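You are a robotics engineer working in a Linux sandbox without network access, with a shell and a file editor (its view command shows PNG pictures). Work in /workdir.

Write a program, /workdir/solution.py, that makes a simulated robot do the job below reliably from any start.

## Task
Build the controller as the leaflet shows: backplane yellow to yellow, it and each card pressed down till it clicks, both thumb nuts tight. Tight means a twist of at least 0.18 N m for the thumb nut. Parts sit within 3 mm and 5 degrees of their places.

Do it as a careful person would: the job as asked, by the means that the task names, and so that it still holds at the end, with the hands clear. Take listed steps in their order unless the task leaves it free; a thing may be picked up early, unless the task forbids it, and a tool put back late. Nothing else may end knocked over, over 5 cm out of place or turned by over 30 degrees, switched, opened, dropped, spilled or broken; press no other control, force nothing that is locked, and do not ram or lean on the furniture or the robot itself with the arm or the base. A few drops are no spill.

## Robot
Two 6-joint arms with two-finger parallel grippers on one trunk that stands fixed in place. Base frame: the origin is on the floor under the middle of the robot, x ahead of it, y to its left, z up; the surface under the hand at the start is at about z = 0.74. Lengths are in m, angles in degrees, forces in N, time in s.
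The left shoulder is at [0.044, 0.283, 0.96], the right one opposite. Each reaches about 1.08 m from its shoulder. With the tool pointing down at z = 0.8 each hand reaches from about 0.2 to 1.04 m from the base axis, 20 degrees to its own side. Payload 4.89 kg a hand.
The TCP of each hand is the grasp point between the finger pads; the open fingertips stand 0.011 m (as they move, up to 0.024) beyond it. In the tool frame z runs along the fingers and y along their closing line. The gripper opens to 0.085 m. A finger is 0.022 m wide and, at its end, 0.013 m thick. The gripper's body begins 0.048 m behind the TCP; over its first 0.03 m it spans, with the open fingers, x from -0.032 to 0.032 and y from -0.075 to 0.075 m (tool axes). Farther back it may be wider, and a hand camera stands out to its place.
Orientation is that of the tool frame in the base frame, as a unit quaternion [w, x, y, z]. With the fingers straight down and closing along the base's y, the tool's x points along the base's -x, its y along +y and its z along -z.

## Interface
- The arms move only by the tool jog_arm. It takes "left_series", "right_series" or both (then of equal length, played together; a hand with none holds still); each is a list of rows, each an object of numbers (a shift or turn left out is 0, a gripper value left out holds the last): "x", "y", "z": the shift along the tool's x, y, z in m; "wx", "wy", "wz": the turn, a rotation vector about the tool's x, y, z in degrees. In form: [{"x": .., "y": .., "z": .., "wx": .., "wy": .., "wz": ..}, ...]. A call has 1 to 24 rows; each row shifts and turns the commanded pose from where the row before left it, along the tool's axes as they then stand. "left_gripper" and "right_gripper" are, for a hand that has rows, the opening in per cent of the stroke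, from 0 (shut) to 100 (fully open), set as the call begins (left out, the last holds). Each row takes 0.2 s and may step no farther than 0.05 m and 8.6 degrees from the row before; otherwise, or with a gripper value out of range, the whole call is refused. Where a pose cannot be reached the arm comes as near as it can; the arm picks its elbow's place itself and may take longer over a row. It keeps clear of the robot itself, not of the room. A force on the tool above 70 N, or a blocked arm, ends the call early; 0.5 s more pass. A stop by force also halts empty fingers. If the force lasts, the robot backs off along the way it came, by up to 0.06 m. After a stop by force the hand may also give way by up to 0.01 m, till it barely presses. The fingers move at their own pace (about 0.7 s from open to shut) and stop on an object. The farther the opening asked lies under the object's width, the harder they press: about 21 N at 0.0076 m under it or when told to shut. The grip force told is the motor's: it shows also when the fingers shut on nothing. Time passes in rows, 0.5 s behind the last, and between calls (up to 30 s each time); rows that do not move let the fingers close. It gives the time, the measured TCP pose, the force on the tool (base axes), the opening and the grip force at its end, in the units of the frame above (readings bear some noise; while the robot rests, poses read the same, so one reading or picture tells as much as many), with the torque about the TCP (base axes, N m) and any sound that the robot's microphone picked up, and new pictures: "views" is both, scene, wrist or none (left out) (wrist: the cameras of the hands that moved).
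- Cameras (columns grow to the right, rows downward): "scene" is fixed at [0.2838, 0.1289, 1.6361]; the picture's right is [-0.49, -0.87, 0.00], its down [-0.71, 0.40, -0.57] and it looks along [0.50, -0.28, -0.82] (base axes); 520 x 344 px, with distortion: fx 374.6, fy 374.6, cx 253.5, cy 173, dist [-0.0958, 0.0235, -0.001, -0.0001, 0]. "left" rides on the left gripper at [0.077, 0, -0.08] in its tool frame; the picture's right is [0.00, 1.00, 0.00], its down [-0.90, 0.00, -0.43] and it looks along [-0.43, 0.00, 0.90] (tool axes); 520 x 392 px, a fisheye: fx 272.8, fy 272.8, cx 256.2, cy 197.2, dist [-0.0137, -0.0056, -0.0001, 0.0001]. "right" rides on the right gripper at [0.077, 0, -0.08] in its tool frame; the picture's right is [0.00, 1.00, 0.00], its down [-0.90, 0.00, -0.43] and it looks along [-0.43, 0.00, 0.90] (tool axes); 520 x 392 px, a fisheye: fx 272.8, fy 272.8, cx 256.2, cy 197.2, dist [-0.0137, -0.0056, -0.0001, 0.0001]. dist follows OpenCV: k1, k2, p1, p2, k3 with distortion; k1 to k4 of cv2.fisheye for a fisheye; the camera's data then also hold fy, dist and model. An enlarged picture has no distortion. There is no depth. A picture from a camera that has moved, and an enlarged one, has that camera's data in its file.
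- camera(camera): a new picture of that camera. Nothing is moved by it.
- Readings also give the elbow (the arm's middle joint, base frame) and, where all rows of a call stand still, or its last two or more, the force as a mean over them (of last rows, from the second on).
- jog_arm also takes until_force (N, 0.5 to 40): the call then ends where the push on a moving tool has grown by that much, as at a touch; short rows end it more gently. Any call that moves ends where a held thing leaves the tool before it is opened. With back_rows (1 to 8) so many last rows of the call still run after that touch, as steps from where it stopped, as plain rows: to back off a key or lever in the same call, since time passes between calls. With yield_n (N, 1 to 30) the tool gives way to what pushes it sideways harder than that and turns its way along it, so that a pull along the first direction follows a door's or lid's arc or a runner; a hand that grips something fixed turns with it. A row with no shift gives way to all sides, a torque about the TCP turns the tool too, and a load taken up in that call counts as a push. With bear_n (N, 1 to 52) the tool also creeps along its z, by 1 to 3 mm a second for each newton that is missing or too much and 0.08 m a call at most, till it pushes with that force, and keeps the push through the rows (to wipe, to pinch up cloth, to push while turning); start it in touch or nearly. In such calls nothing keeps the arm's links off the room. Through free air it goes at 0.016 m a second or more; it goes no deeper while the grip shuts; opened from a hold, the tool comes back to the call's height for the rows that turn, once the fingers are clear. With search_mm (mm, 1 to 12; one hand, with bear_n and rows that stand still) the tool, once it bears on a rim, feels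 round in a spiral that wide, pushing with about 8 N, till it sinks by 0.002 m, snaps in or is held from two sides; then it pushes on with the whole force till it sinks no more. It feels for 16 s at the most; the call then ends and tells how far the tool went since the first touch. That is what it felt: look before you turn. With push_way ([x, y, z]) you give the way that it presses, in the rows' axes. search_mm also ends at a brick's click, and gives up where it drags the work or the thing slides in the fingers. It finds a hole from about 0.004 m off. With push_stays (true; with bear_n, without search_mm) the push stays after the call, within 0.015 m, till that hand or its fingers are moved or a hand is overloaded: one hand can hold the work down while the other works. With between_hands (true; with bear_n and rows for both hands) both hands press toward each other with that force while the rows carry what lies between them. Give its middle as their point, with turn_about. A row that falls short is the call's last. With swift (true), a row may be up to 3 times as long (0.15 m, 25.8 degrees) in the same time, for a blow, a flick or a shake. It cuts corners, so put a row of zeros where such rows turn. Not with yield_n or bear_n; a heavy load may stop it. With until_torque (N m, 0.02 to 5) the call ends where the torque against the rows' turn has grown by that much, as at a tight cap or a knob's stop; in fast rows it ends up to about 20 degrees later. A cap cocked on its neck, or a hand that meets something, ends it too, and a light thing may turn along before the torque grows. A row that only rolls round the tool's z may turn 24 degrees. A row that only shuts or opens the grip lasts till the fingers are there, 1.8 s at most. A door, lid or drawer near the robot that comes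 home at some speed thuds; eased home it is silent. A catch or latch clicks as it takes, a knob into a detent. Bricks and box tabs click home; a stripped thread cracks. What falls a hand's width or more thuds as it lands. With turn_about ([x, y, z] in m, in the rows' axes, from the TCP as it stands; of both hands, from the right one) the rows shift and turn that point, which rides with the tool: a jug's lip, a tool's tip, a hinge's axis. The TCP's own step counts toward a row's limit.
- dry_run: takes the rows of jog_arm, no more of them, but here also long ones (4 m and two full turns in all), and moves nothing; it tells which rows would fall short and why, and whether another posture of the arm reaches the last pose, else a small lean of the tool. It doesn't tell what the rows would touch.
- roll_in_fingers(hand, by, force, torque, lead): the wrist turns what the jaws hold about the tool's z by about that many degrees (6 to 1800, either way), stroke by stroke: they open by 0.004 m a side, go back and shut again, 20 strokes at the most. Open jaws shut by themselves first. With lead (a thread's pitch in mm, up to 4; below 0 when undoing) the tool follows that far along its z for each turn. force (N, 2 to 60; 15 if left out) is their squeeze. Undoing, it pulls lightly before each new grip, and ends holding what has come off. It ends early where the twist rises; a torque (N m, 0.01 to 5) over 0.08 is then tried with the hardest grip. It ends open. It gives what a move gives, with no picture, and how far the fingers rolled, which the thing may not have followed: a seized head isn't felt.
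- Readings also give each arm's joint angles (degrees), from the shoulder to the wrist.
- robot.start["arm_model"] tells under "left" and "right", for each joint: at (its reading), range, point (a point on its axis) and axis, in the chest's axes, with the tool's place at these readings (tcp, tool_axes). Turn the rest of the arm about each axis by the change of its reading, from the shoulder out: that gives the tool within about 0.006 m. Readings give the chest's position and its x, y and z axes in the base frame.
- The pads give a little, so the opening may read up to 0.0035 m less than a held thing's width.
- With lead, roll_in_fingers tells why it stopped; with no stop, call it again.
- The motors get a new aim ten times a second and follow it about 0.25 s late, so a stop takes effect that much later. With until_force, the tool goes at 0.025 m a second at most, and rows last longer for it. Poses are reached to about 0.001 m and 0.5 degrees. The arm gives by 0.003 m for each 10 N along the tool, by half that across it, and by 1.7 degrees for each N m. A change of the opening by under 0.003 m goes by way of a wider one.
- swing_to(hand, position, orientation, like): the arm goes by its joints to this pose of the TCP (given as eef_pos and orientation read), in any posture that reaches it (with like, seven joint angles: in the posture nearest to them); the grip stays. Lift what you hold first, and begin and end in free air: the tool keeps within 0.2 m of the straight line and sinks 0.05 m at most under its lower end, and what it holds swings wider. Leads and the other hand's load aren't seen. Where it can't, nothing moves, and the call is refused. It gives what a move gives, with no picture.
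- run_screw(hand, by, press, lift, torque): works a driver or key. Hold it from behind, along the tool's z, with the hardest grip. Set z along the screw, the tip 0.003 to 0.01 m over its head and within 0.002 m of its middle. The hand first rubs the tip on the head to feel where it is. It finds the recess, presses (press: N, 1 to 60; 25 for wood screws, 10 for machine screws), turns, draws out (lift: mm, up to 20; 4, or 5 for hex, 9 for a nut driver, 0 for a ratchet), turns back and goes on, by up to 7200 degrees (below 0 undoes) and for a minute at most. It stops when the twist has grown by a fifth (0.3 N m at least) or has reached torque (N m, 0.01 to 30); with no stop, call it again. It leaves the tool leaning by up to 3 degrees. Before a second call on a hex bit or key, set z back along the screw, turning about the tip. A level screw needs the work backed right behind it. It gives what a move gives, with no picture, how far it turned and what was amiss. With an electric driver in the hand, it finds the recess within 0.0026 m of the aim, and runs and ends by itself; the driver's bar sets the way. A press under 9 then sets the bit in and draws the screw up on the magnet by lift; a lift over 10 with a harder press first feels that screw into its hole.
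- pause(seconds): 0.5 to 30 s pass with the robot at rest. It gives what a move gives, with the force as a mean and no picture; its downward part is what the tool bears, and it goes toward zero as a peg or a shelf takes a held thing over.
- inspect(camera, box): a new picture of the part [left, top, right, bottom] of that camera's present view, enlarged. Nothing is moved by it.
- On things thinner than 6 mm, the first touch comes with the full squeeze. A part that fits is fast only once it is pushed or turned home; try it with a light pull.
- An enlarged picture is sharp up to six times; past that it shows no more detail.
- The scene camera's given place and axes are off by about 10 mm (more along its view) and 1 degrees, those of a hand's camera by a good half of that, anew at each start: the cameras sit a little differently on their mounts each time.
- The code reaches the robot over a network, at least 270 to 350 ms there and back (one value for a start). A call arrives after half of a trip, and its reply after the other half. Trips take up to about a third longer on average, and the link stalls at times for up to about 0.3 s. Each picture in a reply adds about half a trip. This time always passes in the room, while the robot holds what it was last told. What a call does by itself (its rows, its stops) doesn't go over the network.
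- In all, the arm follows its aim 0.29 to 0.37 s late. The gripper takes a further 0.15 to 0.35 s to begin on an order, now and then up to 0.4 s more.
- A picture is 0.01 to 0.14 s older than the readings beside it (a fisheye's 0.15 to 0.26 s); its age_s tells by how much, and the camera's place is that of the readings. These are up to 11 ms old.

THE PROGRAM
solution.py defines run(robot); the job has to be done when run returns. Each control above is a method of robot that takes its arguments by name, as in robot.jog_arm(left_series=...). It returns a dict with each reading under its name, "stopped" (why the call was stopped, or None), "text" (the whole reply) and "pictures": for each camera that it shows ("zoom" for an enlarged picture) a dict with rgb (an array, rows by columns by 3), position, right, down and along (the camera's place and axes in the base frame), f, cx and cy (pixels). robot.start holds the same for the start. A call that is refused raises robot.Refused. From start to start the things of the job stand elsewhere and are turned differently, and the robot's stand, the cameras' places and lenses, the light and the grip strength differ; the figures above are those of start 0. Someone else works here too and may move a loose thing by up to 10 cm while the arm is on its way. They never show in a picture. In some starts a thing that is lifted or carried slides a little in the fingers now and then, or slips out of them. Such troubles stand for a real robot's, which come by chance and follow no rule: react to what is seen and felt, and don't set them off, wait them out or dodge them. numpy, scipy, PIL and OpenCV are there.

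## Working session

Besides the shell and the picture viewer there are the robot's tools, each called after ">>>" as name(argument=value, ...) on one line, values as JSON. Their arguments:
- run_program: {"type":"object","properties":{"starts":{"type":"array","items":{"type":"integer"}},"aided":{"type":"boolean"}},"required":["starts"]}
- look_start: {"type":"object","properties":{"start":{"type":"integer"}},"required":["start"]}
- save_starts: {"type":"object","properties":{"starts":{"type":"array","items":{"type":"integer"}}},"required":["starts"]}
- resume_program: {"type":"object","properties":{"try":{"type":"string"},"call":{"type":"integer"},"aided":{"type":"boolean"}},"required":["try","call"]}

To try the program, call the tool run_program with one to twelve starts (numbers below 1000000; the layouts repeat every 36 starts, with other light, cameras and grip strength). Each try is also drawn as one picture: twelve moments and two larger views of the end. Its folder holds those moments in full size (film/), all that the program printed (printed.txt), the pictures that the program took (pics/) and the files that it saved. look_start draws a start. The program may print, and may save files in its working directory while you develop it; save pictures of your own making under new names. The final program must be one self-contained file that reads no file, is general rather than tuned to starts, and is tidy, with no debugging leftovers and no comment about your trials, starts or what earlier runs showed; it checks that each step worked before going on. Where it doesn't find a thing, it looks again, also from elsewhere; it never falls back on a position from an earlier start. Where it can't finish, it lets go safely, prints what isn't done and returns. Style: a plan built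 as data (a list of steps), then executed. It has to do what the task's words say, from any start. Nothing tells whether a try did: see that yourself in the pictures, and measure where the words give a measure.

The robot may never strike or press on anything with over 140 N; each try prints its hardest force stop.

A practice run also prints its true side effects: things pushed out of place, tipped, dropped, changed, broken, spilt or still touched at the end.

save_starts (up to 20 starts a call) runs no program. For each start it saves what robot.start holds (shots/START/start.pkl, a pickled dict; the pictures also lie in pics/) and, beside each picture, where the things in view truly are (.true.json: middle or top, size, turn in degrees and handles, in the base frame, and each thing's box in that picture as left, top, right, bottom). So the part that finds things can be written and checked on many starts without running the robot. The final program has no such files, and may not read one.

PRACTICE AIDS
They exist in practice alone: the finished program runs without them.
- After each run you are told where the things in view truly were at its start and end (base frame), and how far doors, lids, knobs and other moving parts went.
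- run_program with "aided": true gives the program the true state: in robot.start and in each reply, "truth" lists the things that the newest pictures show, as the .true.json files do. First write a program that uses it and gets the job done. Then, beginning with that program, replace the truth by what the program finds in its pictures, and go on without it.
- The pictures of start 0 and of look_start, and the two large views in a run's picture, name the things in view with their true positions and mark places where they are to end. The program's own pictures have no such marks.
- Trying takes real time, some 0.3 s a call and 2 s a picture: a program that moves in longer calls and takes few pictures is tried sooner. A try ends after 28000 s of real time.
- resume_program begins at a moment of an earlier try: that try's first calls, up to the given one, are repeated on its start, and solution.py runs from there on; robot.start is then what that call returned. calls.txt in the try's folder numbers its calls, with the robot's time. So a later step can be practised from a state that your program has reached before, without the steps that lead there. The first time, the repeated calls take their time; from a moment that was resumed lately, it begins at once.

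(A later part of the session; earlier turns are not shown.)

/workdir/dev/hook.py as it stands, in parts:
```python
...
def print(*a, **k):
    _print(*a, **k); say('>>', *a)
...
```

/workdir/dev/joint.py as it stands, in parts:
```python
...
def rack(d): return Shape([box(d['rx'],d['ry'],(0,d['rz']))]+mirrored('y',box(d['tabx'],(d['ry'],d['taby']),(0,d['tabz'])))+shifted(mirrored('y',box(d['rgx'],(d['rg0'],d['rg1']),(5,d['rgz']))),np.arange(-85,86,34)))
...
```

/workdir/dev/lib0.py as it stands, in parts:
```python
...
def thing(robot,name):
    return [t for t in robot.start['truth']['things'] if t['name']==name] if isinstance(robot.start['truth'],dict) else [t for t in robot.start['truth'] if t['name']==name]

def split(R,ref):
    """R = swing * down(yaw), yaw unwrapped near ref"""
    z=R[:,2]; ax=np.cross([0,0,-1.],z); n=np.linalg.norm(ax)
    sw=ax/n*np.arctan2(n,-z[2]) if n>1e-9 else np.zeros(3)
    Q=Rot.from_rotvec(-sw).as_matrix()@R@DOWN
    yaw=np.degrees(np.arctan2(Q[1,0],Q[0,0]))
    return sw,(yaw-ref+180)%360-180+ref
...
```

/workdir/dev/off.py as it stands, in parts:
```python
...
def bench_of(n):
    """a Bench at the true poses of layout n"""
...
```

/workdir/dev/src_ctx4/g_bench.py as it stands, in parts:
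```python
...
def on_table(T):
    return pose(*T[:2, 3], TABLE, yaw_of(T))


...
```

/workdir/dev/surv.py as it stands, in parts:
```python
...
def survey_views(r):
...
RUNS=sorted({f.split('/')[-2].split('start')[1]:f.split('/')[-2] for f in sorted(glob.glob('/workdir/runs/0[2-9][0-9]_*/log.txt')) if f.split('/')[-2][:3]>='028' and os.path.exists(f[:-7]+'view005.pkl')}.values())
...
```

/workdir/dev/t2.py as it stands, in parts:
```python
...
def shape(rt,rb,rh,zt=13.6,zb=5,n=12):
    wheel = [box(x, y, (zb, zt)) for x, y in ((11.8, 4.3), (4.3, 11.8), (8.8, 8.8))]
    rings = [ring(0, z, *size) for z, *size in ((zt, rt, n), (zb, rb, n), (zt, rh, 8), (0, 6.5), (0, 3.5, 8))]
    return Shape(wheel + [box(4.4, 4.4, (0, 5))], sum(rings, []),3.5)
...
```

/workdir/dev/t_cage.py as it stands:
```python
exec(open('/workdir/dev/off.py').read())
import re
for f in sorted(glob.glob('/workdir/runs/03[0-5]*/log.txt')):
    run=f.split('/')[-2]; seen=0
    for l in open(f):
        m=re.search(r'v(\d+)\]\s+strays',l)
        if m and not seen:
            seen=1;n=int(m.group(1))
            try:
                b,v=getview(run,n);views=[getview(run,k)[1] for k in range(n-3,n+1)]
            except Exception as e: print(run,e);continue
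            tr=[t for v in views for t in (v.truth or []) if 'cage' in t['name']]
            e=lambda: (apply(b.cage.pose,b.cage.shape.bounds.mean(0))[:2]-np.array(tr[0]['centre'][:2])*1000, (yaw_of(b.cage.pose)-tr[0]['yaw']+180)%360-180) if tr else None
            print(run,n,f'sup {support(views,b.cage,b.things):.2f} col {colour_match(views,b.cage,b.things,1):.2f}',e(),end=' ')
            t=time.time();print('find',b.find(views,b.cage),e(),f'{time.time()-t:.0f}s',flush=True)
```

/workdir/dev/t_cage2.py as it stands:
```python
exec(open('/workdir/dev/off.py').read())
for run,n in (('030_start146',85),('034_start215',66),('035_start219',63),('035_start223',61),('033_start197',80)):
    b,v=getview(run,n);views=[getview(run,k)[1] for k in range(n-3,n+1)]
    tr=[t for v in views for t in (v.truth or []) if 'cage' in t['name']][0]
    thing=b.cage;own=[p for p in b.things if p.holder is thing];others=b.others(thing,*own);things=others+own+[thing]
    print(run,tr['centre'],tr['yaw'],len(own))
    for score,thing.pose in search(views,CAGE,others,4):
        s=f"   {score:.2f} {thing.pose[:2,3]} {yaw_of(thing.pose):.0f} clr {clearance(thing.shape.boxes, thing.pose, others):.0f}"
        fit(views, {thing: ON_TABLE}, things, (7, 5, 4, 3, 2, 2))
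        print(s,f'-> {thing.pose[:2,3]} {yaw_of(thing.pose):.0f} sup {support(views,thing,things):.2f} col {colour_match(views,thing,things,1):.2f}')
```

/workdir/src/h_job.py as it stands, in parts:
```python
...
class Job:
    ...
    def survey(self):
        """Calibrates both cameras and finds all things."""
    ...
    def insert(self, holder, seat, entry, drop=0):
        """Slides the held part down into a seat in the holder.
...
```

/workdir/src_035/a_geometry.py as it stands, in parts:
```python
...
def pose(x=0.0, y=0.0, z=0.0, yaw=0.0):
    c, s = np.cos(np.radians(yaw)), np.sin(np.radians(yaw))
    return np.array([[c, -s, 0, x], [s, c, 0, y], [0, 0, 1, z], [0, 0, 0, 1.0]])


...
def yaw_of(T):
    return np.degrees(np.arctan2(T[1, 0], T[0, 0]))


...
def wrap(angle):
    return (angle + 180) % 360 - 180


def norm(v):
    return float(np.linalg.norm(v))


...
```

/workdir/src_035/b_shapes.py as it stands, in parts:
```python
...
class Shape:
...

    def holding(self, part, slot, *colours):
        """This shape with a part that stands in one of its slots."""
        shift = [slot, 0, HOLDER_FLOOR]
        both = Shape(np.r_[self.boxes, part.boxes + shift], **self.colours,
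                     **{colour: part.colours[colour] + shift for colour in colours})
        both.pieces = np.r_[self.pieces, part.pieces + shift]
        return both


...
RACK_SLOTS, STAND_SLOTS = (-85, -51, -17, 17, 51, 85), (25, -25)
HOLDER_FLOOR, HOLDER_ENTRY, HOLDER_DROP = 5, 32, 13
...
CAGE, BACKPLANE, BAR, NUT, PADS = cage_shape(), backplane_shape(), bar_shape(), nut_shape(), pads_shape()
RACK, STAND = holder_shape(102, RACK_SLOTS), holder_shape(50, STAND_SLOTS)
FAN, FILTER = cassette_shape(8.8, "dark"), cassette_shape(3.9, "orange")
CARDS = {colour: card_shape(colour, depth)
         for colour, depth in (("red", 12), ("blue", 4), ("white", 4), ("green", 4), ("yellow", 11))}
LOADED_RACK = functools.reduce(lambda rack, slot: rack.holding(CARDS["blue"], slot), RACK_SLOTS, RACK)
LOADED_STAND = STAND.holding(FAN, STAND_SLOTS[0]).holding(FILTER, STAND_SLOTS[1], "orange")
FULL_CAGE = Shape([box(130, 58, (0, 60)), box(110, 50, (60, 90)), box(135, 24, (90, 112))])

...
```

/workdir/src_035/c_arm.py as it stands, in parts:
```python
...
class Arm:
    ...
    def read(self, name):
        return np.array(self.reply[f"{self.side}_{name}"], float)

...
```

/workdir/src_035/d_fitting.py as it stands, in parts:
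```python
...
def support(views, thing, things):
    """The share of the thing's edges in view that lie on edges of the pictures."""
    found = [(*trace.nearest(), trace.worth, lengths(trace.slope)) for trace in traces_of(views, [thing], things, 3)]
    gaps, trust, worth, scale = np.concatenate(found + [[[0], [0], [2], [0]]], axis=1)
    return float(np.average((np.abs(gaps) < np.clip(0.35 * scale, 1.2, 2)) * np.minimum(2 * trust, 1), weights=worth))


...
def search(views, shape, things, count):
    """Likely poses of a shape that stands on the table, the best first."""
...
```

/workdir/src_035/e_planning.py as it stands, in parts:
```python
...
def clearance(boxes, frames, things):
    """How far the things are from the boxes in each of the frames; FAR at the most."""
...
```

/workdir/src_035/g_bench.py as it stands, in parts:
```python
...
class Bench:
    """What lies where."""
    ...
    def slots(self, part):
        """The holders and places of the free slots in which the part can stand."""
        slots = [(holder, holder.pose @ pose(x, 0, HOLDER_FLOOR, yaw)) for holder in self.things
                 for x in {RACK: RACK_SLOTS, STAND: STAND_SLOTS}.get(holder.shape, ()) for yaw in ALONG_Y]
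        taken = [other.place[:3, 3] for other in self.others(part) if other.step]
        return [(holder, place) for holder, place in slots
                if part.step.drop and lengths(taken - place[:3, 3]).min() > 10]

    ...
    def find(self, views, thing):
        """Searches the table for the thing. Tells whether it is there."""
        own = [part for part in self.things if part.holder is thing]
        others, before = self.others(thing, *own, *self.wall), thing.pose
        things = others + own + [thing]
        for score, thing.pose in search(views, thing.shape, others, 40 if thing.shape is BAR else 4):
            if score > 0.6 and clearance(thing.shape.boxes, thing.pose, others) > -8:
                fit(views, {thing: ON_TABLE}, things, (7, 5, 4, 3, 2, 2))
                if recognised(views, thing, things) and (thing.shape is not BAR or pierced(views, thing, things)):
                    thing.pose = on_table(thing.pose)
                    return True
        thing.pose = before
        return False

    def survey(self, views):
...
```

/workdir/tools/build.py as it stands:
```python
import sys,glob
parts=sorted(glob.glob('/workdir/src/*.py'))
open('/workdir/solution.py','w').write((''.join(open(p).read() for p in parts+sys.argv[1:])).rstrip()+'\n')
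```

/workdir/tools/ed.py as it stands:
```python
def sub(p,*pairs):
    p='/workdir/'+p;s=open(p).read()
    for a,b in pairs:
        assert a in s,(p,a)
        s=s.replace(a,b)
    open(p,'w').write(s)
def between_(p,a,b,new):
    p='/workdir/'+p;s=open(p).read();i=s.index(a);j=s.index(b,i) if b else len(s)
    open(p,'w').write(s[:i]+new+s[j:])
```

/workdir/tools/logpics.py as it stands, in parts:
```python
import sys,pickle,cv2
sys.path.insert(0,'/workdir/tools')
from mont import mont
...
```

```bash
cd /workdir; python3 - <<'E'
import sys; sys.path.insert(0,'/workdir/tools')
from ed import *
sub('src/b_shapes.py',('''    def holding(self, part, slot, *colours):
        """This shape with a part that stands in one of its slots."""
        shift = [slot, 0, HOLDER_FLOOR]
''','''    def holding(self, part, shift, *colours):
        """This shape with a part in it."""
'''),
('''LOADED_RACK = functools.reduce(lambda rack, slot: rack.holding(CARDS["blue"], slot), RACK_SLOTS, RACK)
LOADED_STAND = STAND.holding(FAN, STAND_SLOTS[0]).holding(FILTER, STAND_SLOTS[1], "orange")
''','''LOADED_RACK = functools.reduce(lambda rack, x: rack.holding(CARDS["blue"], (x, 0, HOLDER_FLOOR)), RACK_SLOTS, RACK)
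LOADED_STAND = STAND.holding(FAN, (STAND_SLOTS[0], 0, HOLDER_FLOOR)).holding(
    FILTER, (STAND_SLOTS[1], 0, HOLDER_FLOOR), "orange")
'''))
sub('src/g_bench.py',('''        for score, thing.pose in search(views, thing.shape, others, 40 if thing.shape is BAR else 4):
''','''        shape = functools.reduce(lambda shape, part: shape.holding(part.shape, part.pose[:3, 3]), own, thing.shape)
        for score, thing.pose in search(views, shape, others, 40 if shape is BAR else 4):
'''))
E
sed -i 's/search(views,CAGE,others,4)/search(views,functools.reduce(lambda shape, part: shape.holding(part.shape, part.pose[:3, 3]), own, thing.shape),others,4)/' dev/t_cage2.py; OMP_NUM_THREADS=1 python3 dev/t_cage2.py
```

```text
030_start146 [0.823, -0.245, 0.799] -135.0 11
   0.53 [ 825. -246.] -135 clr 22 -> [ 822.9 -245.1] -135 sup 0.81 col 0.95
   0.46 [ 882. -186.] 48 clr 22 -> [ 881.43 -185.42] 46 sup 0.59 col 0.71
   0.43 [ 720. -360.] -130 clr 30 -> [ 720.25 -360.47] -130 sup 0.28 col 0.76
   0.37 [ 867. -165.] 60 clr 30 -> [ 868.81 -165.92] 59 sup 0.34 col 0.60
034_start215 [0.799, -0.206, 0.799] -173.0 9
   0.62 [ 885. -192.] 7 clr 30 -> [ 883.18 -196.75] 7 sup 0.64 col 0.91
   0.58 [ 801. -207.] -173 clr 30 -> [ 799.88 -206.42] -173 sup 0.83 col 0.84
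   0.54 [ 642. -240.] -165 clr 30 -> [ 641.84 -239.43] -165 sup 0.30 col 0.93
   0.53 [ 882. -165.] 12 clr 30 -> [ 881.42 -165.84] 12 sup 0.33 col 0.85
035_start219 [0.814, -0.249, 0.799] -111.0 11
   0.52 [ 813. -252.] -112 clr 30 -> [ 811.75 -249.74] -111 sup 0.79 col 0.92
   0.40 [ 843. -171.] 70 clr -10 -> [ 842.42 -171.39] 69 sup 0.56 col 0.71
   0.40 [897. -15.] 72 clr -6 -> [893.69 -13.63] 73 sup 0.18 col 0.51
   0.38 [ 759. -402.] -107 clr 30 -> [ 753.75 -400.7 ] -111 sup 0.32 col 0.60
035_start223 [0.721, -0.108, 0.799] 58.0 11
   0.61 [ 723. -108.] 58 clr 30 -> [ 721.28 -108.12] 58 sup 0.75 col 0.96
   0.48 [ 594. -324.] -120 clr 30 -> [ 593.35 -320.41] -120 sup 0.18 col 0.82
   0.46 [ 675. -177.] -125 clr 30 -> [ 675.73 -178.74] -123 sup 0.47 col 0.73
   0.45 [ 573. -309.] -130 clr 30 -> [ 575.33 -306.89] -130 sup 0.20 col 0.72
033_start197 [0.792, -0.188, 0.799] -99.0 4
   0.67 [ 795. -189.] -98 clr 30 -> [ 793.26 -189.31] -99 sup 0.90 col 0.94
   0.60 [801.  -3.] -83 clr -10 -> [800.99  -1.92] -83 sup 0.40 col 0.94
   0.58 [801. 237.] 82 clr -12 -> [803.84 236.42] 80 sup 0.21 col 0.79
   0.54 [774. 237.] 98 clr -11 -> [774.08 237.65] 97 sup 0.21 col 0.98
```

```bash
cd /workdir; cp src_035/b_shapes.py src/; cp src_035/g_bench.py src/; python3 - <<'E'
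import sys; sys.path.insert(0,'/workdir/tools')
from ed import *
sub('src/g_bench.py',('''        """Searches the table for the thing. Tells whether it is there."""
        own = [part for part in self.things if part.holder is thing]
        others, before = self.others(thing, *own, *self.wall), thing.pose
        things = others + own + [thing]
''','''        """Searches the table for the thing, which what it holds may hide in part. Tells whether it is there."""
        own = [part for part in self.things if part.holder is thing]
        others, before, found = self.others(thing, *own, *self.wall), thing.pose, []
        things = others + own + [thing]
'''),
('''            if score > 0.6 and clearance(thing.shape.boxes''','''            if score > (0.4 if own else 0.6) and clearance(thing.shape.boxes'''),
('''                    thing.pose = on_table(thing.pose)
                    return True
        thing.pose = before
        return False
''','''                    found.append((score + support(views, thing, things), on_table(thing.pose)))
        thing.pose = max(found, key=lambda entry: entry[0])[1] if found else before
        return bool(found)
'''))
E
OMP_NUM_THREADS=1 python3 dev/t_cage.py; ls dev; sed -n 1,14p runs/035_start223/log.txt
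```

```text
030_start146 85 sup 0.77 col 0.97 (array([0.71, 0.41]), np.float64(0.194396172482044)) find True (array([-0.1, -0.1]), np.float64(0.3724495515545527)) 9s
033_start197 80 sup 0.88 col 0.94 (array([ 1.14, -0.35]), np.float64(0.2319274241833682)) find True (array([ 1.26, -1.31]), np.float64(0.14200647726761417)) 6s
033_start200 21 sup 0.78 col 0.96 (array([ 0.58, -0.36]), np.float64(0.229661736272476)) find True (array([-0.56, -0.39]), np.float64(0.3886760895682073)) 7s
034_start215 66 sup 0.78 col 0.88 (array([1.57, 0.33]), np.float64(-0.09699569855385448)) find True (array([ 0.88, -0.42]), np.float64(-0.35257556326575923)) 11s
035_start219 63 sup 0.25 col 0.00 (array([57.56, 38.56]), np.float64(19.23570883400538)) find True (array([-1.96, -0.06]), np.float64(-0.2860113586742443)) 7s
035_start223 61 sup 0.22 col 0.27 (array([ 52.63, -56.67]), np.float64(-43.25770852018974)) find True (array([ 0.18, -0.05]), np.float64(-0.34587924044319607)) 11s
__pycache__
cal1.py
common.py
conf.py
downs.py
drops.py
drops2.py
drops3.py
drops4.py
e4.py
e5.py
ev.py
exp_nut.py
faces.pkl
faces.py
faces2.pkl
faces2.py
faces3.py
faces4.py
fit0.py
found0.0.pkl
found0.3.pkl
found0.4.pkl
found1.0.pkl
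found1.1.pkl
found1.2.pkl
found11.0.pkl
found11.1.pkl
found11.2.pkl
found11.4.pkl
found3.0.pkl
found3.1.pkl
found3.4.pkl
found5.0.pkl
found5.1.pkl
found5.2.pkl
found5.3.pkl
found5.4.pkl
found6.0.pkl
found6.1.pkl
found6.2.pkl
found6.3.pkl
found7.0.pkl
found7.1.pkl
found7.2.pkl
found7.3.pkl
found9.0.pkl
found9.1.pkl
found9.2.pkl
found9.3.pkl
found9.4.pkl
held.py
held0.pkl
held1.pkl
held2.py
held_sum.py
held_sum2.py
held_var.py
held_var2.py
hook.py
inject.py
joint.pkl
joint.py
lay.py
lib0.py
map0.pkl
map1.pkl
map10.pkl
map11.pkl
map12.pkl
map13.pkl
map14.pkl
map15.pkl
map16.pkl
map17.pkl
map18.pkl
map19.pkl
map2.pkl
map20.pkl
map21.pkl
map22.pkl
map23.pkl
map24.pkl
map25.pkl
map26.pkl
map27.pkl
map28.pkl
map29.pkl
map3.pkl
map30.pkl
map31.pkl
map32.pkl
map33.pkl
map4.pkl
map5.pkl
map6.pkl
map7.pkl
map8.pkl
map9.pkl
maps.py
meas.py
mkscenes.py
moved.py
nuts.py
off.py
pers
person.py
plan_all.py
resc.py
resc.sh
scenes.pkl
see.py
seenut.py
slides.py
src_ctx4
src_ctx7
sum.py
surv.py
t1.npy
t1.py
t2.py
t_cage.py
t_cage2.py
why.py
why2.py
whyr.py
x1.py
x2.py
x3.py
x4.py
x5.py
[14 27s v5]   find cage True [ 842. -167.  740.] yaw 10 tilt 0 4s
[14 27s v5]   find card rack True [740. 197. 740.] yaw 89 tilt 0 4s
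[14 27s v5]   find cassette stand True [ 857. -331.  740.] yaw -90 tilt 0 5s
[14 27s v5]   find backplane True [ 744. -492.  740.] yaw -89 tilt 0 4s
[14 27s v5]   find retaining bar True [935. 164. 740.] yaw 100 tilt 0 4s
[14 27s v5]   find thumb nut True [757.  41. 740.] yaw -0 tilt 0 1s
[14 27s v5]   find thumb nut True [651.  37. 740.] yaw -0 tilt 0 1s
[14 27s v5] == drag cage right lean 0 w 12 from [ 842. -167.  740.] yaw 10 tilt 0 to [ 782. -167.  740.] yaw 10 tilt 0 (6s)
[17 66s v6]   fit cage  [ 0.7 -1.7  0.  -0.   0.  -0. ] sup 0.90 col 0.96 err [-0.2 -2.3  0.3] yaw -0.6 tilt 0
[20 75s v7]   fit cage  [ 1.1  1.9  0.  -0.   0.   0.2] sup 0.85 col 0.96 err [ 0.5 -0.3  0.3] yaw -0.4 tilt 0
[23 84s v7]   grip 0 Ft [-0.2  0.4 -0.1] M [-2.1  0.6 -4. ] w 12.2
[25 89s v7]   grip 28 Ft [ 0.3 -0.5 -0.1] M [-0.6 -2.1  1. ] w 28.5
[27 91s v8]   fit cage  [ 8.8 -0.5  0.  -0.   0.   3.8] sup 0.85 col 0.96 err [0.5 0.4 0.3] yaw 0.2 tilt 0
[27 91s v8] == drag cage right lean 0 w 12 from [ 790. -166.  740.] yaw 14 tilt 0 to [ 770. -166.  740.] yaw 14 tilt 0 (5s)
```

```bash
cd /workdir; cat dev/surv.py; ls runs | grep -c .; ls -d runs/03*/ | wc -l; df -h /workdir | tail -1
```

```text
"""surv.py i n: caches first-survey views of all runs; prints bar candidates"""
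exec(open('/workdir/dev/off.py').read())
import re,os
def survey_views(r):
    L=open(f'/workdir/runs/{r}/log.txt').read();m=re.search(r'v(\d+)\]   find cage',L)
    if not m: return None
    n=int(m.group(1));ds=[pickle.load(open(f'/workdir/runs/{r}/view{k:03}.pkl','rb')) for k in range(n-3,n+1)]
    _,arms,_=restore(ds[-1]['state']);V=[]
    for d in ds:
        a=arms[d['state']['side']];a.T=d['state']['arms'][a.side][0];a.width=d['state']['arms'][a.side][3];v=View(a,d['pic']);v.raw=d['pic']['rgb'];V.append(v)
    for a in arms.values(): a.table_colour=table_colour([v for v in V if v.arm is a])
    return V
RUNS=sorted({f.split('/')[-2].split('start')[1]:f.split('/')[-2] for f in sorted(glob.glob('/workdir/runs/0[2-9][0-9]_*/log.txt')) if f.split('/')[-2][:3]>='028' and os.path.exists(f[:-7]+'view005.pkl')}.values())
def holes(views,thing,things):
    out=[]
    for x in (-STUD,STUD):
        vals=[]
        for v in views:
            px,seen=v.shows(apply(v.frame_of(thing),[(x+a,b,9.7) for a in(-1.5,0,1.5) for b in (-1.5,0,1.5)]+[(x*0.92,0,9.7),(x*0.88,0,9.7)]),things)
            if seen.all():
                l=sample(v.rgb,px[:,None]).sum((1,2));vals.append(1-l[:9].min()/l[9:].mean())
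        out.append(max(vals,default=np.nan))
    return np.array(out)
if __name__=='__main__':
  for r in RUNS[int(sys.argv[1])::int(sys.argv[2])]:
    V=survey_views(r)
    if not V: continue
    n=int(r.split('start')[1]);W=bench_of(n);true=next(p for p in W.parts if p.shape is BAR).pose
    others=[t for t in W.things if t.shape not in (BAR,NUT)];bar=Thing('bar',BAR);s=r[2:]
    for score,bar.pose in search(V,BAR,others):
        if score>0.5 and clearance(BAR.boxes,bar.pose,others)>-8:
            fit(V,{bar:ON_TABLE},others+[bar],(7,5,4,3,2,2));th=others+[bar];ok=norm((bar.pose-true)[:2,3])<10
            if ok or support(V,bar,th)>.4: s+=f" | {'TRUE' if ok else 'f'} {score:.2f} s{support(V,bar,th):.2f} c{colour_match(V,bar,th,1):.2f} h{holes(V,bar,th)}"
    print(s,flush=True)
146
66
/dev/vda        252G  9.9G   72G  13% /
```

```bash
cd /workdir; cat > dev/t_surv.py <<'E'
__name__='x'
exec(open('/workdir/dev/surv.py').read())
for r in RUNS[int(sys.argv[1])::int(sys.argv[2])]:
    V=survey_views(r)
    if not V: continue
    W=bench_of(int(r.split('start')[1]));b=Bench();t0=time.process_time();b.survey(V);bad=[]
    for t in b.things:
        if t.step or t is b.cage:
            e=min(((norm((o.place-t.place)[:3,3]),abs(wrap((yaw_of(o.place)-yaw_of(t.place))*(2 if t.shape is BAR else 0 if t.shape is NUT else 1)))) for o in W.things if o.name==t.name))
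            if e[0]>5 or e[1]>4: bad.append((t.name,np.round(e,1)))
    print(r,f'{time.process_time()-t0:.0f}s',[t.name for t in b.sought],bad,flush=True)
E
(OMP_NUM_THREADS=1 nohup python3 dev/t_surv.py 0 1 > /tmp/surv.txt 2>&1 &); python3 tools/build.py dev/hook.py; sleep 100; cat /tmp/surv.txt
```

```text
028_start12 50s [] []
029_start15 44s [] []
```

>>> run_program(starts=[219,223,226,228,229,230,231,232,233,234,235,236], aided=true)

```text
start 219: the program ran to its end; ended at 1280 s after 447 calls; force stops 0; side effects: none; picture: runs/036_start219/film.png
truly, at the start (base frame, m): card cage middle [0.894, -0.214, 0.799], turned -93.0 degrees; fan cassette middle [0.91, -0.505, 0.792], turned -90.0 degrees; air filter middle [0.91, -0.455, 0.792], turned -90.0 degrees; retaining bar middle [0.741, -0.222, 0.745], turned 107.0 degrees; backplane middle [0.758, -0.489, 0.746], turned -81.0 degrees; red plug-in card middle [0.79, 0.029, 0.788], turned -90.0 degrees; blue plug-in card middle [0.79, 0.134, 0.788], turned -90.0 degrees; white plug-in card middle [0.79, -0.036, 0.788], turned -90.0 degrees; green plug-in card middle [0.79, 0.1, 0.788], turned -90.0 degrees; green plug-in card middle [0.79, -0.002, 0.788], turned -90.0 degrees; yellow plug-in card middle [0.79, 0.064, 0.788], turned -90.0 degrees; thumb nut middle [0.905, 0.122, 0.747], turned -175.0 degrees; thumb nut middle [0.933, 0.195, 0.747], turned -121.0 degrees
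truly, at the end (base frame, m): card cage middle [0.87, -0.213, 0.799], turned -93.0 degrees; fan cassette middle [0.865, -0.291, 0.795], turned -93.0 degrees; air filter middle [0.864, -0.317, 0.795], turned -93.0 degrees; retaining bar middle [0.869, -0.214, 0.847], turned -93.0 degrees; backplane middle [0.871, -0.185, 0.757], turned -93.0 degrees; red plug-in card middle [0.875, -0.118, 0.799], turned -93.0 degrees; blue plug-in card middle [0.874, -0.143, 0.799], turned -93.0 degrees; white plug-in card middle [0.872, -0.171, 0.799], turned -93.0 degrees; green plug-in card middle [0.871, -0.199, 0.799], turned -93.0 degrees; green plug-in card middle [0.869, -0.227, 0.799], turned -93.0 degrees; yellow plug-in card middle [0.867, -0.258, 0.799], turned -93.0 degrees; thumb nut middle [0.877, -0.089, 0.859], turned -11.0 degrees; thumb nut middle [0.863, -0.337, 0.859], turned 18.0 degrees; short blue capsule middle [0.784, 0.75, 0.825], turned 180.0 degrees
The controller is built.

start 223: the program ran to its end; ended at 1826 s after 558 calls; force stops 0; side effects: none; picture: runs/036_start223/film.png
truly, at the start (base frame, m): card cage middle [0.843, -0.166, 0.799], turned 11.0 degrees; fan cassette middle [0.86, -0.355, 0.792], turned -90.0 degrees; air filter middle [0.86, -0.305, 0.792], turned -90.0 degrees; retaining bar middle [0.936, 0.166, 0.745], turned 100.0 degrees; backplane middle [0.747, -0.492, 0.746], turned -89.0 degrees; red plug-in card middle [0.74, 0.179, 0.788], turned -90.0 degrees; blue plug-in card middle [0.74, 0.284, 0.788], turned -90.0 degrees; white plug-in card middle [0.74, 0.114, 0.788], turned -90.0 degrees; green plug-in card middle [0.74, 0.25, 0.788], turned -90.0 degrees; green plug-in card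 middle [0.74, 0.148, 0.788], turned -90.0 degrees; yellow plug-in card middle [0.74, 0.214, 0.788], turned -90.0 degrees; thumb nut middle [0.758, 0.042, 0.747], turned -109.0 degrees; thumb nut middle [0.652, 0.037, 0.747], turned -133.0 degrees
truly, at the end (base frame, m): card cage middle [0.774, -0.166, 0.799], turned 15.0 degrees; fan cassette middle [0.849, -0.146, 0.795], turned 15.0 degrees; air filter middle [0.874, -0.139, 0.795], turned 15.0 degrees; retaining bar middle [0.774, -0.166, 0.847], turned -165.0 degrees; backplane middle [0.746, -0.173, 0.757], turned 15.0 degrees; red plug-in card middle [0.682, -0.19, 0.799], turned 15.0 degrees; blue plug-in card middle [0.706, -0.183, 0.799], turned 15.0 degrees; white plug-in card middle [0.733, -0.176, 0.799], turned 15.0 degrees; green plug-in card middle [0.787, -0.162, 0.799], turned 15.0 degrees; green plug-in card middle [0.76, -0.169, 0.799], turned 15.0 degrees; yellow plug-in card middle [0.816, -0.154, 0.799], turned 15.0 degrees; thumb nut middle [0.654, -0.197, 0.859], turned 11.0 degrees; thumb nut middle [0.893, -0.134, 0.859], turned -17.0 degrees
Trouble: the part slipped out of the fingers.
The controller is built.

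start 226: the program ran to its end; ended at 1445 s after 492 calls; force stops 0; side effects: none; picture: runs/036_start226/film.png
truly, at the start (base frame, m): card cage middle [0.842, -0.106, 0.799], turned -90.0 degrees; fan cassette middle [0.96, -0.405, 0.792], turned -90.0 degrees; air filter middle [0.96, -0.355, 0.792], turned -90.0 degrees; retaining bar middle [1.028, -0.2, 0.745], turned -68.0 degrees; backplane middle [0.849, -0.522, 0.746], turned 9.0 degrees; red plug-in card middle [0.84, 0.129, 0.788], turned -90.0 degrees; blue plug-in card middle [0.84, 0.234, 0.788], turned -90.0 degrees; white plug-in card middle [0.84, 0.064, 0.788], turned -90.0 degrees; green plug-in card middle [0.84, 0.2, 0.788], turned -90.0 degrees; green plug-in card middle [0.84, 0.098, 0.788], turned -90.0 degrees; yellow plug-in card middle [0.84, 0.164, 0.788], turned -90.0 degrees; thumb nut middle [0.966, 0.165, 0.747], turned -54.0 degrees; thumb nut middle [0.733, 0.171, 0.747], turned -70.0 degrees
truly, at the end (base frame, m): card cage middle [0.764, -0.108, 0.799], turned -90.0 degrees; fan cassette middle [0.765, -0.186, 0.795], turned -89.0 degrees; air filter middle [0.765, -0.212, 0.795], turned -89.0 degrees; retaining bar middle [0.764, -0.108, 0.847], turned 90.0 degrees; backplane middle [0.764, -0.08, 0.757], turned -90.0 degrees; red plug-in card middle [0.763, -0.013, 0.799], turned -89.0 degrees; blue plug-in card middle [0.763, -0.038, 0.799], turned -90.0 degrees; white plug-in card middle [0.764, -0.066, 0.799], turned -89.0 degrees; green plug-in card middle [0.764, -0.122, 0.799], turned -90.0 degrees; green plug-in card middle [0.764, -0.094, 0.799], turned -90.0 degrees; yellow plug-in card middle [0.764, -0.152, 0.799], turned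 -90.0 degrees; thumb nut middle [0.763, 0.016, 0.859], turned -123.0 degrees; thumb nut middle [0.765, -0.232, 0.859], turned 73.0 degrees
Trouble: the thumb nut lay elsewhere.
Trouble: the thumb nut lay elsewhere.
The controller is built.

start 228: the program ran to its end; ended at 1751 s after 596 calls; force stops 0; side effects: none; picture: runs/036_start228/film.png
truly, at the start (base frame, m): card cage middle [0.79, -0.281, 0.799], turned 93.0 degrees; fan cassette middle [0.96, -0.505, 0.792], turned -90.0 degrees; air filter middle [0.96, -0.455, 0.792], turned -90.0 degrees; retaining bar middle [0.96, -0.147, 0.745], turned 97.0 degrees; backplane middle [0.788, -0.526, 0.746], turned 19.0 degrees; red plug-in card middle [0.84, 0.029, 0.788], turned -90.0 degrees; blue plug-in card middle [0.84, 0.134, 0.788], turned -90.0 degrees; white plug-in card middle [0.84, -0.036, 0.788], turned -90.0 degrees; green plug-in card middle [0.84, 0.1, 0.788], turned -90.0 degrees; green plug-in card middle [0.84, -0.002, 0.788], turned -90.0 degrees; yellow plug-in card middle [0.84, 0.064, 0.788], turned -90.0 degrees; thumb nut middle [1.018, -0.053, 0.747], turned 3.0 degrees; thumb nut middle [0.726, 0.177, 0.747], turned 119.0 degrees
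truly, at the end (base frame, m): card cage middle [0.79, -0.281, 0.799], turned 93.0 degrees; fan cassette middle [0.786, -0.203, 0.795], turned 93.0 degrees; air filter middle [0.784, -0.177, 0.795], turned 93.0 degrees; retaining bar middle [0.791, -0.281, 0.847], turned -87.0 degrees; backplane middle [0.791, -0.309, 0.757], turned 93.0 degrees; red plug-in card middle [0.795, -0.376, 0.799], turned 93.0 degrees; blue plug-in card middle [0.793, -0.351, 0.799], turned 93.0 degrees; white plug-in card middle [0.792, -0.323, 0.799], turned 93.0 degrees; green plug-in card middle [0.79, -0.295, 0.799], turned 93.0 degrees; green plug-in card middle [0.789, -0.267, 0.799], turned 93.0 degrees; yellow plug-in card middle [0.787, -0.237, 0.799], turned 93.0 degrees; thumb nut middle [0.783, -0.157, 0.859], turned -171.0 degrees; thumb nut middle [0.796, -0.405, 0.859], turned -130.0 degrees
Trouble: the part slipped out of the fingers.
Trouble: the part slipped out of the fingers.
Trouble: the part slipped out of the fingers.
Trouble: the part slipped out of the fingers.
Trouble: the part slipped out of the fingers.
The controller is built.

start 229: the program ran to its end; ended at 1359 s after 487 calls; force stops 0; side effects: none; picture: runs/036_start229/film.png
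truly, at the start (base frame, m): card cage middle [0.789, -0.138, 0.799], turned -76.0 degrees; fan cassette middle [0.91, -0.405, 0.792], turned -90.0 degrees; air filter middle [0.91, -0.355, 0.792], turned -90.0 degrees; retaining bar middle [0.96, -0.074, 0.745], turned -90.0 degrees; backplane middle [0.821, -0.518, 0.746], turned -162.0 degrees; red plug-in card middle [0.79, 0.129, 0.788], turned -90.0 degrees; blue plug-in card middle [0.79, 0.234, 0.788], turned -90.0 degrees; white plug-in card middle [0.79, 0.064, 0.788], turned -90.0 degrees; green plug-in card middle [0.79, 0.2, 0.788], turned -90.0 degrees; green plug-in card middle [0.79, 0.098, 0.788], turned -90.0 degrees; yellow plug-in card middle [0.79, 0.164, 0.788], turned -90.0 degrees; thumb nut middle [0.668, 0.062, 0.747], turned -113.0 degrees; thumb nut middle [0.642, -0.006, 0.747], turned 134.0 degrees
truly, at the end (base frame, m): card cage middle [0.788, -0.137, 0.799], turned -76.0 degrees; fan cassette middle [0.807, -0.214, 0.795], turned -76.0 degrees; air filter middle [0.813, -0.238, 0.795], turned -76.0 degrees; retaining bar middle [0.788, -0.137, 0.847], turned 104.0 degrees; backplane middle [0.782, -0.11, 0.757], turned -76.0 degrees; red plug-in card middle [0.765, -0.045, 0.799], turned -76.0 degrees; blue plug-in card middle [0.771, -0.069, 0.799], turned -76.0 degrees; white plug-in card middle [0.778, -0.097, 0.799], turned -76.0 degrees; green plug-in card middle [0.785, -0.124, 0.799], turned -76.0 degrees; green plug-in card middle [0.792, -0.151, 0.799], turned -76.0 degrees; yellow plug-in card middle [0.799, -0.18, 0.799], turned -76.0 degrees; thumb nut middle [0.688, -0.602, 0.747], turned -162.0 degrees; thumb nut middle [0.759, -0.017, 0.859], turned -63.0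 degrees
Trouble: the part slipped out of the fingers.
Trouble: the part slipped out of the fingers.
Stopped: row 1 steps farther than a row can; nothing moved.
Not done: thumb nut

start 230: the program ran to its end; ended at 1223 s after 366 calls; force stops 0; side effects: none; picture: runs/036_start230/film.png
truly, at the start (base frame, m): card cage middle [0.821, -0.241, 0.799], turned -76.0 degrees; fan cassette middle [0.91, -0.505, 0.792], turned -90.0 degrees; air filter middle [0.91, -0.455, 0.792], turned -90.0 degrees; retaining bar middle [1.01, -0.252, 0.745], turned 98.0 degrees; backplane middle [0.733, -0.515, 0.746], turned 14.0 degrees; red plug-in card middle [0.79, 0.029, 0.788], turned -90.0 degrees; blue plug-in card middle [0.79, 0.134, 0.788], turned -90.0 degrees; white plug-in card middle [0.79, -0.036, 0.788], turned -90.0 degrees; green plug-in card middle [0.79, 0.1, 0.788], turned -90.0 degrees; green plug-in card middle [0.79, -0.002, 0.788], turned -90.0 degrees; yellow plug-in card middle [0.79, 0.064, 0.788], turned -90.0 degrees; thumb nut middle [0.683, -0.187, 0.747], turned 79.0 degrees; thumb nut middle [0.675, 0.154, 0.747], turned 146.0 degrees
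truly, at the end (base frame, m): card cage middle [0.819, -0.241, 0.799], turned -76.0 degrees; fan cassette middle [0.838, -0.317, 0.795], turned -76.0 degrees; air filter middle [0.844, -0.342, 0.795], turned -76.0 degrees; retaining bar middle [0.818, -0.241, 0.847], turned 104.0 degrees; backplane middle [0.812, -0.214, 0.757], turned -76.0 degrees; red plug-in card middle [0.796, -0.149, 0.799], turned -76.0 degrees; blue plug-in card middle [0.802, -0.173, 0.799], turned -76.0 degrees; white plug-in card middle [0.809, -0.2, 0.799], turned -76.0 degrees; green plug-in card middle [0.816, -0.227, 0.799], turned -76.0 degrees; green plug-in card middle [0.823, -0.255, 0.799], turned -76.0 degrees; yellow plug-in card middle [0.83, -0.284, 0.799], turned -76.0 degrees; thumb nut middle [0.849, -0.361, 0.859], turned -139.0 degrees; thumb nut middle [0.789, -0.121, 0.859], turned -101.0 degrees; short blue capsule middle [0.784, 0.75, 0.825], turned 180.0 degrees
The controller is built.

start 231: the program ran to its end; ended at 1200 s after 407 calls; force stops 0; side effects: none; picture: runs/036_start231/film.png
truly, at the start (base frame, m): card cage middle [0.81, -0.102, 0.799], turned -77.0 degrees; fan cassette middle [0.91, -0.405, 0.792], turned -90.0 degrees; air filter middle [0.91, -0.355, 0.792], turned -90.0 degrees; retaining bar middle [0.934, -0.195, 0.745], turned -90.0 degrees; backplane middle [0.719, -0.413, 0.746], turned 108.0 degrees; red plug-in card middle [0.79, 0.129, 0.788], turned -90.0 degrees; blue plug-in card middle [0.79, 0.234, 0.788], turned -90.0 degrees; white plug-in card middle [0.79, 0.064, 0.788], turned -90.0 degrees; green plug-in card middle [0.79, 0.2, 0.788], turned -90.0 degrees; green plug-in card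 middle [0.79, 0.098, 0.788], turned -90.0 degrees; yellow plug-in card middle [0.79, 0.164, 0.788], turned -90.0 degrees; thumb nut middle [0.977, -0.153, 0.747], turned -77.0 degrees; thumb nut middle [0.671, -0.13, 0.747], turned 3.0 degrees
truly, at the end (base frame, m): card cage middle [0.809, -0.103, 0.799], turned -78.0 degrees; fan cassette middle [0.825, -0.179, 0.795], turned -78.0 degrees; air filter middle [0.831, -0.204, 0.795], turned -78.0 degrees; retaining bar middle [0.808, -0.103, 0.847], turned -78.0 degrees; backplane middle [0.803, -0.075, 0.757], turned -77.0 degrees; red plug-in card middle [0.788, -0.01, 0.799], turned -77.0 degrees; blue plug-in card middle [0.794, -0.034, 0.799], turned -78.0 degrees; white plug-in card middle [0.8, -0.062, 0.799], turned -78.0 degrees; green plug-in card middle [0.806, -0.089, 0.799], turned -78.0 degrees; green plug-in card middle [0.812, -0.116, 0.799], turned -77.0 degrees; yellow plug-in card middle [0.819, -0.146, 0.799], turned -77.0 degrees; thumb nut middle [0.836, -0.224, 0.859], turned 83.0 degrees; thumb nut middle [0.782, 0.018, 0.859], turned 161.0 degrees
The controller is built.

start 232: the program ran to its end; ended at 1508 s after 499 calls; force stops 0; side effects: none; picture: runs/036_start232/film.png
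truly, at the start (base frame, m): card cage middle [0.719, -0.212, 0.799], turned -81.0 degrees; fan cassette middle [0.86, -0.505, 0.792], turned -90.0 degrees; air filter middle [0.86, -0.455, 0.792], turned -90.0 degrees; retaining bar middle [0.862, -0.274, 0.745], turned 86.0 degrees; backplane middle [0.708, -0.612, 0.746], turned -69.0 degrees; red plug-in card middle [0.74, 0.029, 0.788], turned -90.0 degrees; blue plug-in card middle [0.74, 0.134, 0.788], turned -90.0 degrees; white plug-in card middle [0.74, -0.036, 0.788], turned -90.0 degrees; green plug-in card middle [0.74, 0.1, 0.788], turned -90.0 degrees; green plug-in card middle [0.74, -0.002, 0.788], turned -90.0 degrees; yellow plug-in card middle [0.74, 0.064, 0.788], turned -90.0 degrees; thumb nut middle [0.836, -0.065, 0.747], turned -34.0 degrees; thumb nut middle [0.904, 0.018, 0.747], turned 11.0 degrees
truly, at the end (base frame, m): card cage middle [0.719, -0.213, 0.799], turned -81.0 degrees; fan cassette middle [0.731, -0.29, 0.795], turned -81.0 degrees; air filter middle [0.734, -0.315, 0.795], turned -81.0 degrees; retaining bar middle [0.718, -0.213, 0.847], turned 99.0 degrees; backplane middle [0.715, -0.185, 0.757], turned -81.0 degrees; red plug-in card middle [0.704, -0.119, 0.799], turned -81.0 degrees; blue plug-in card middle [0.708, -0.143, 0.799], turned -81.0 degrees; white plug-in card middle [0.712, -0.171, 0.799], turned -81.0 degrees; green plug-in card middle [0.717, -0.199, 0.799], turned -81.0 degrees; green plug-in card middle [0.721, -0.226, 0.799], turned -81.0 degrees; yellow plug-in card middle [0.726, -0.256, 0.799], turned -81.0 degrees; thumb nut middle [0.738, -0.335, 0.859], turned 82.0 degrees; thumb nut middle [0.7, -0.09, 0.859], turned 147.0 degrees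; short blue capsule middle [0.734, 0.75, 0.825], turned 180.0 degrees
Trouble: the part slipped out of the fingers.
Trouble: the part slipped out of the fingers.
The controller is built.

start 233: the program ran to its end; ended at 1665 s after 574 calls; force stops 0; side effects: none; picture: runs/036_start233/film.png
truly, at the start (base frame, m): card cage middle [0.792, -0.189, 0.799], turned -99.0 degrees; fan cassette middle [0.91, -0.455, 0.792], turned -90.0 degrees; air filter middle [0.91, -0.405, 0.792], turned -90.0 degrees; retaining bar middle [0.931, -0.142, 0.745], turned 83.0 degrees; backplane middle [0.759, -0.533, 0.746], turned -178.0 degrees; red plug-in card middle [0.79, 0.079, 0.788], turned -90.0 degrees; blue plug-in card middle [0.79, 0.184, 0.788], turned -90.0 degrees; white plug-in card middle [0.79, 0.014, 0.788], turned -90.0 degrees; green plug-in card middle [0.79, 0.15, 0.788], turned -90.0 degrees; green plug-in card middle [0.79, 0.048, 0.788], turned -90.0 degrees; yellow plug-in card middle [0.79, 0.114, 0.788], turned -90.0 degrees; thumb nut middle [0.937, 0.179, 0.747], turned -98.0 degrees; thumb nut middle [0.953, -0.311, 0.747], turned -93.0 degrees
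truly, at the end (base frame, m): card cage middle [0.792, -0.188, 0.799], turned -99.0 degrees; fan cassette middle [0.78, -0.264, 0.795], turned -99.0 degrees; air filter middle [0.776, -0.29, 0.795], turned -99.0 degrees; retaining bar middle [0.792, -0.187, 0.847], turned 81.0 degrees; backplane middle [0.796, -0.16, 0.757], turned -99.0 degrees; red plug-in card middle [0.806, -0.094, 0.799], turned -99.0 degrees; blue plug-in card middle [0.803, -0.118, 0.799], turned -99.0 degrees; white plug-in card middle [0.798, -0.146, 0.799], turned -99.0 degrees; green plug-in card middle [0.789, -0.201, 0.799], turned -99.0 degrees; green plug-in card middle [0.794, -0.174, 0.799], turned -99.0 degrees; yellow plug-in card middle [0.785, -0.231, 0.799], turned -99.0 degrees; thumb nut middle [0.811, -0.065, 0.859], turned 146.0 degrees; thumb nut middle [0.772, -0.31, 0.859], turned 62.0 degrees
Trouble: the part slipped out of the fingers.
Trouble: the part slipped out of the fingers.
The controller is built.

start 234: the program ran to its end; ended at 1448 s after 492 calls; force stops 0; side effects: none; picture: runs/036_start234/film.png
truly, at the start (base frame, m): card cage middle [0.769, -0.129, 0.799], turned 87.0 degrees; fan cassette middle [0.91, -0.355, 0.792], turned -90.0 degrees; air filter middle [0.91, -0.305, 0.792], turned -90.0 degrees; retaining bar middle [0.915, 0.068, 0.745], turned 88.0 degrees; backplane middle [0.802, -0.49, 0.746], turned 179.0 degrees; red plug-in card middle [0.79, 0.179, 0.788], turned -90.0 degrees; blue plug-in card middle [0.79, 0.284, 0.788], turned -90.0 degrees; white plug-in card middle [0.79, 0.114, 0.788], turned -90.0 degrees; green plug-in card middle [0.79, 0.25, 0.788], turned -90.0 degrees; green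 plug-in card middle [0.79, 0.148, 0.788], turned -90.0 degrees; yellow plug-in card middle [0.79, 0.214, 0.788], turned -90.0 degrees; thumb nut middle [1.044, 0.209, 0.747], turned -26.0 degrees; thumb nut middle [0.841, 0.365, 0.747], turned -169.0 degrees
truly, at the end (base frame, m): card cage middle [0.768, -0.129, 0.799], turned 87.0 degrees; fan cassette middle [0.773, -0.052, 0.795], turned 87.0 degrees; air filter middle [0.774, -0.026, 0.795], turned 87.0 degrees; retaining bar middle [0.767, -0.13, 0.847], turned 86.0 degrees; backplane middle [0.766, -0.157, 0.757], turned 87.0 degrees; red plug-in card middle [0.762, -0.224, 0.799], turned 87.0 degrees; blue plug-in card middle [0.764, -0.199, 0.799], turned 86.0 degrees; white plug-in card middle [0.765, -0.171, 0.799], turned 87.0 degrees; green plug-in card middle [0.769, -0.115, 0.799], turned 87.0 degrees; green plug-in card middle [0.767, -0.143, 0.799], turned 87.0 degrees; yellow plug-in card middle [0.77, -0.085, 0.799], turned 86.0 degrees; thumb nut middle [0.775, -0.006, 0.859], turned 111.0 degrees; thumb nut middle [0.76, -0.253, 0.859], turned -28.0 degrees
Trouble: the red card needs another grip.
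The controller is built.

start 235: the program ran to its end; ended at 1234 s after 431 calls; force stops 0; side effects: none; picture: runs/036_start235/film.png
truly, at the start (base frame, m): card cage middle [0.836, -0.055, 0.799], turned -93.0 degrees; fan cassette middle [0.96, -0.355, 0.792], turned -90.0 degrees; air filter middle [0.96, -0.305, 0.792], turned -90.0 degrees; retaining bar middle [0.956, -0.021, 0.745], turned -94.0 degrees; backplane middle [0.815, -0.34, 0.746], turned -106.0 degrees; red plug-in card middle [0.84, 0.179, 0.788], turned -90.0 degrees; blue plug-in card middle [0.84, 0.284, 0.788], turned -90.0 degrees; white plug-in card middle [0.84, 0.114, 0.788], turned -90.0 degrees; green plug-in card middle [0.84, 0.25, 0.788], turned -90.0 degrees; green plug-in card middle [0.84, 0.148, 0.788], turned -90.0 degrees; yellow plug-in card middle [0.84, 0.214, 0.788], turned -90.0 degrees; thumb nut middle [0.754, 0.203, 0.747], turned 145.0 degrees; thumb nut middle [0.944, 0.311, 0.747], turned -34.0 degrees
truly, at the end (base frame, m): card cage middle [0.816, -0.054, 0.799], turned -93.0 degrees; fan cassette middle [0.812, -0.132, 0.795], turned -93.0 degrees; air filter middle [0.811, -0.158, 0.795], turned -93.0 degrees; retaining bar middle [0.815, -0.055, 0.847], turned -93.0 degrees; backplane middle [0.817, -0.026, 0.757], turned -93.0 degrees; red plug-in card middle [0.82, 0.041, 0.799], turned -93.0 degrees; blue plug-in card middle [0.819, 0.016, 0.799], turned -93.0 degrees; white plug-in card middle [0.818, -0.012, 0.799], turned -93.0 degrees; green plug-in card middle [0.815, -0.068, 0.799], turned -93.0 degrees; green plug-in card middle [0.816, -0.04, 0.799], turned -93.0 degrees; yellow plug-in card middle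 [0.813, -0.098, 0.799], turned -93.0 degrees; thumb nut middle [0.809, -0.178, 0.859], turned -66.0 degrees; thumb nut middle [0.822, 0.07, 0.859], turned 106.0 degrees
Trouble: the backplane lay elsewhere.
The controller is built.

start 236: the program ran to its end; ended at 1601 s after 562 calls; force stops 0; side effects: none; picture: runs/036_start236/film.png
truly, at the start (base frame, m): card cage middle [0.841, -0.151, 0.799], turned -90.0 degrees; fan cassette middle [0.96, -0.455, 0.792], turned -90.0 degrees; air filter middle [0.96, -0.405, 0.792], turned -90.0 degrees; retaining bar middle [1.005, -0.098, 0.745], turned -72.0 degrees; backplane middle [0.771, -0.474, 0.746], turned 97.0 degrees; red plug-in card middle [0.84, 0.079, 0.788], turned -90.0 degrees; blue plug-in card middle [0.84, 0.184, 0.788], turned -90.0 degrees; white plug-in card middle [0.84, 0.014, 0.788], turned -90.0 degrees; green plug-in card middle [0.84, 0.15, 0.788], turned -90.0 degrees; green plug-in card middle [0.84, 0.048, 0.788], turned -90.0 degrees; yellow plug-in card middle [0.84, 0.114, 0.788], turned -90.0 degrees; thumb nut middle [0.743, -0.025, 0.747], turned 54.0 degrees; thumb nut middle [0.748, -0.167, 0.747], turned 85.0 degrees
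truly, at the end (base frame, m): card cage middle [0.794, -0.149, 0.799], turned -85.0 degrees; fan cassette middle [0.801, -0.227, 0.795], turned -85.0 degrees; air filter middle [0.803, -0.253, 0.795], turned -85.0 degrees; retaining bar middle [0.8, -0.149, 0.847], turned -88.0 degrees; backplane middle [0.792, -0.121, 0.757], turned -85.0 degrees; red plug-in card middle [0.787, -0.054, 0.799], turned -86.0 degrees; blue plug-in card middle [0.789, -0.079, 0.799], turned -86.0 degrees; white plug-in card middle [0.791, -0.107, 0.799], turned -85.0 degrees; green plug-in card middle [0.795, -0.163, 0.799], turned -85.0 degrees; green plug-in card middle [0.793, -0.135, 0.799], turned -85.0 degrees; yellow plug-in card middle [0.798, -0.193, 0.799], turned -85.0 degrees; thumb nut middle [0.784, -0.025, 0.859], turned 180.0 degrees; thumb nut middle [0.804, -0.272, 0.859], turned -110.0 degrees
Trouble: the part slipped out of the fingers.
Trouble: the part slipped out of the fingers.
Trouble: the retaining bar needs another grip.
Trouble: the retaining bar needs another grip.
Trouble: the retaining bar needs another grip.
The controller is built.
```

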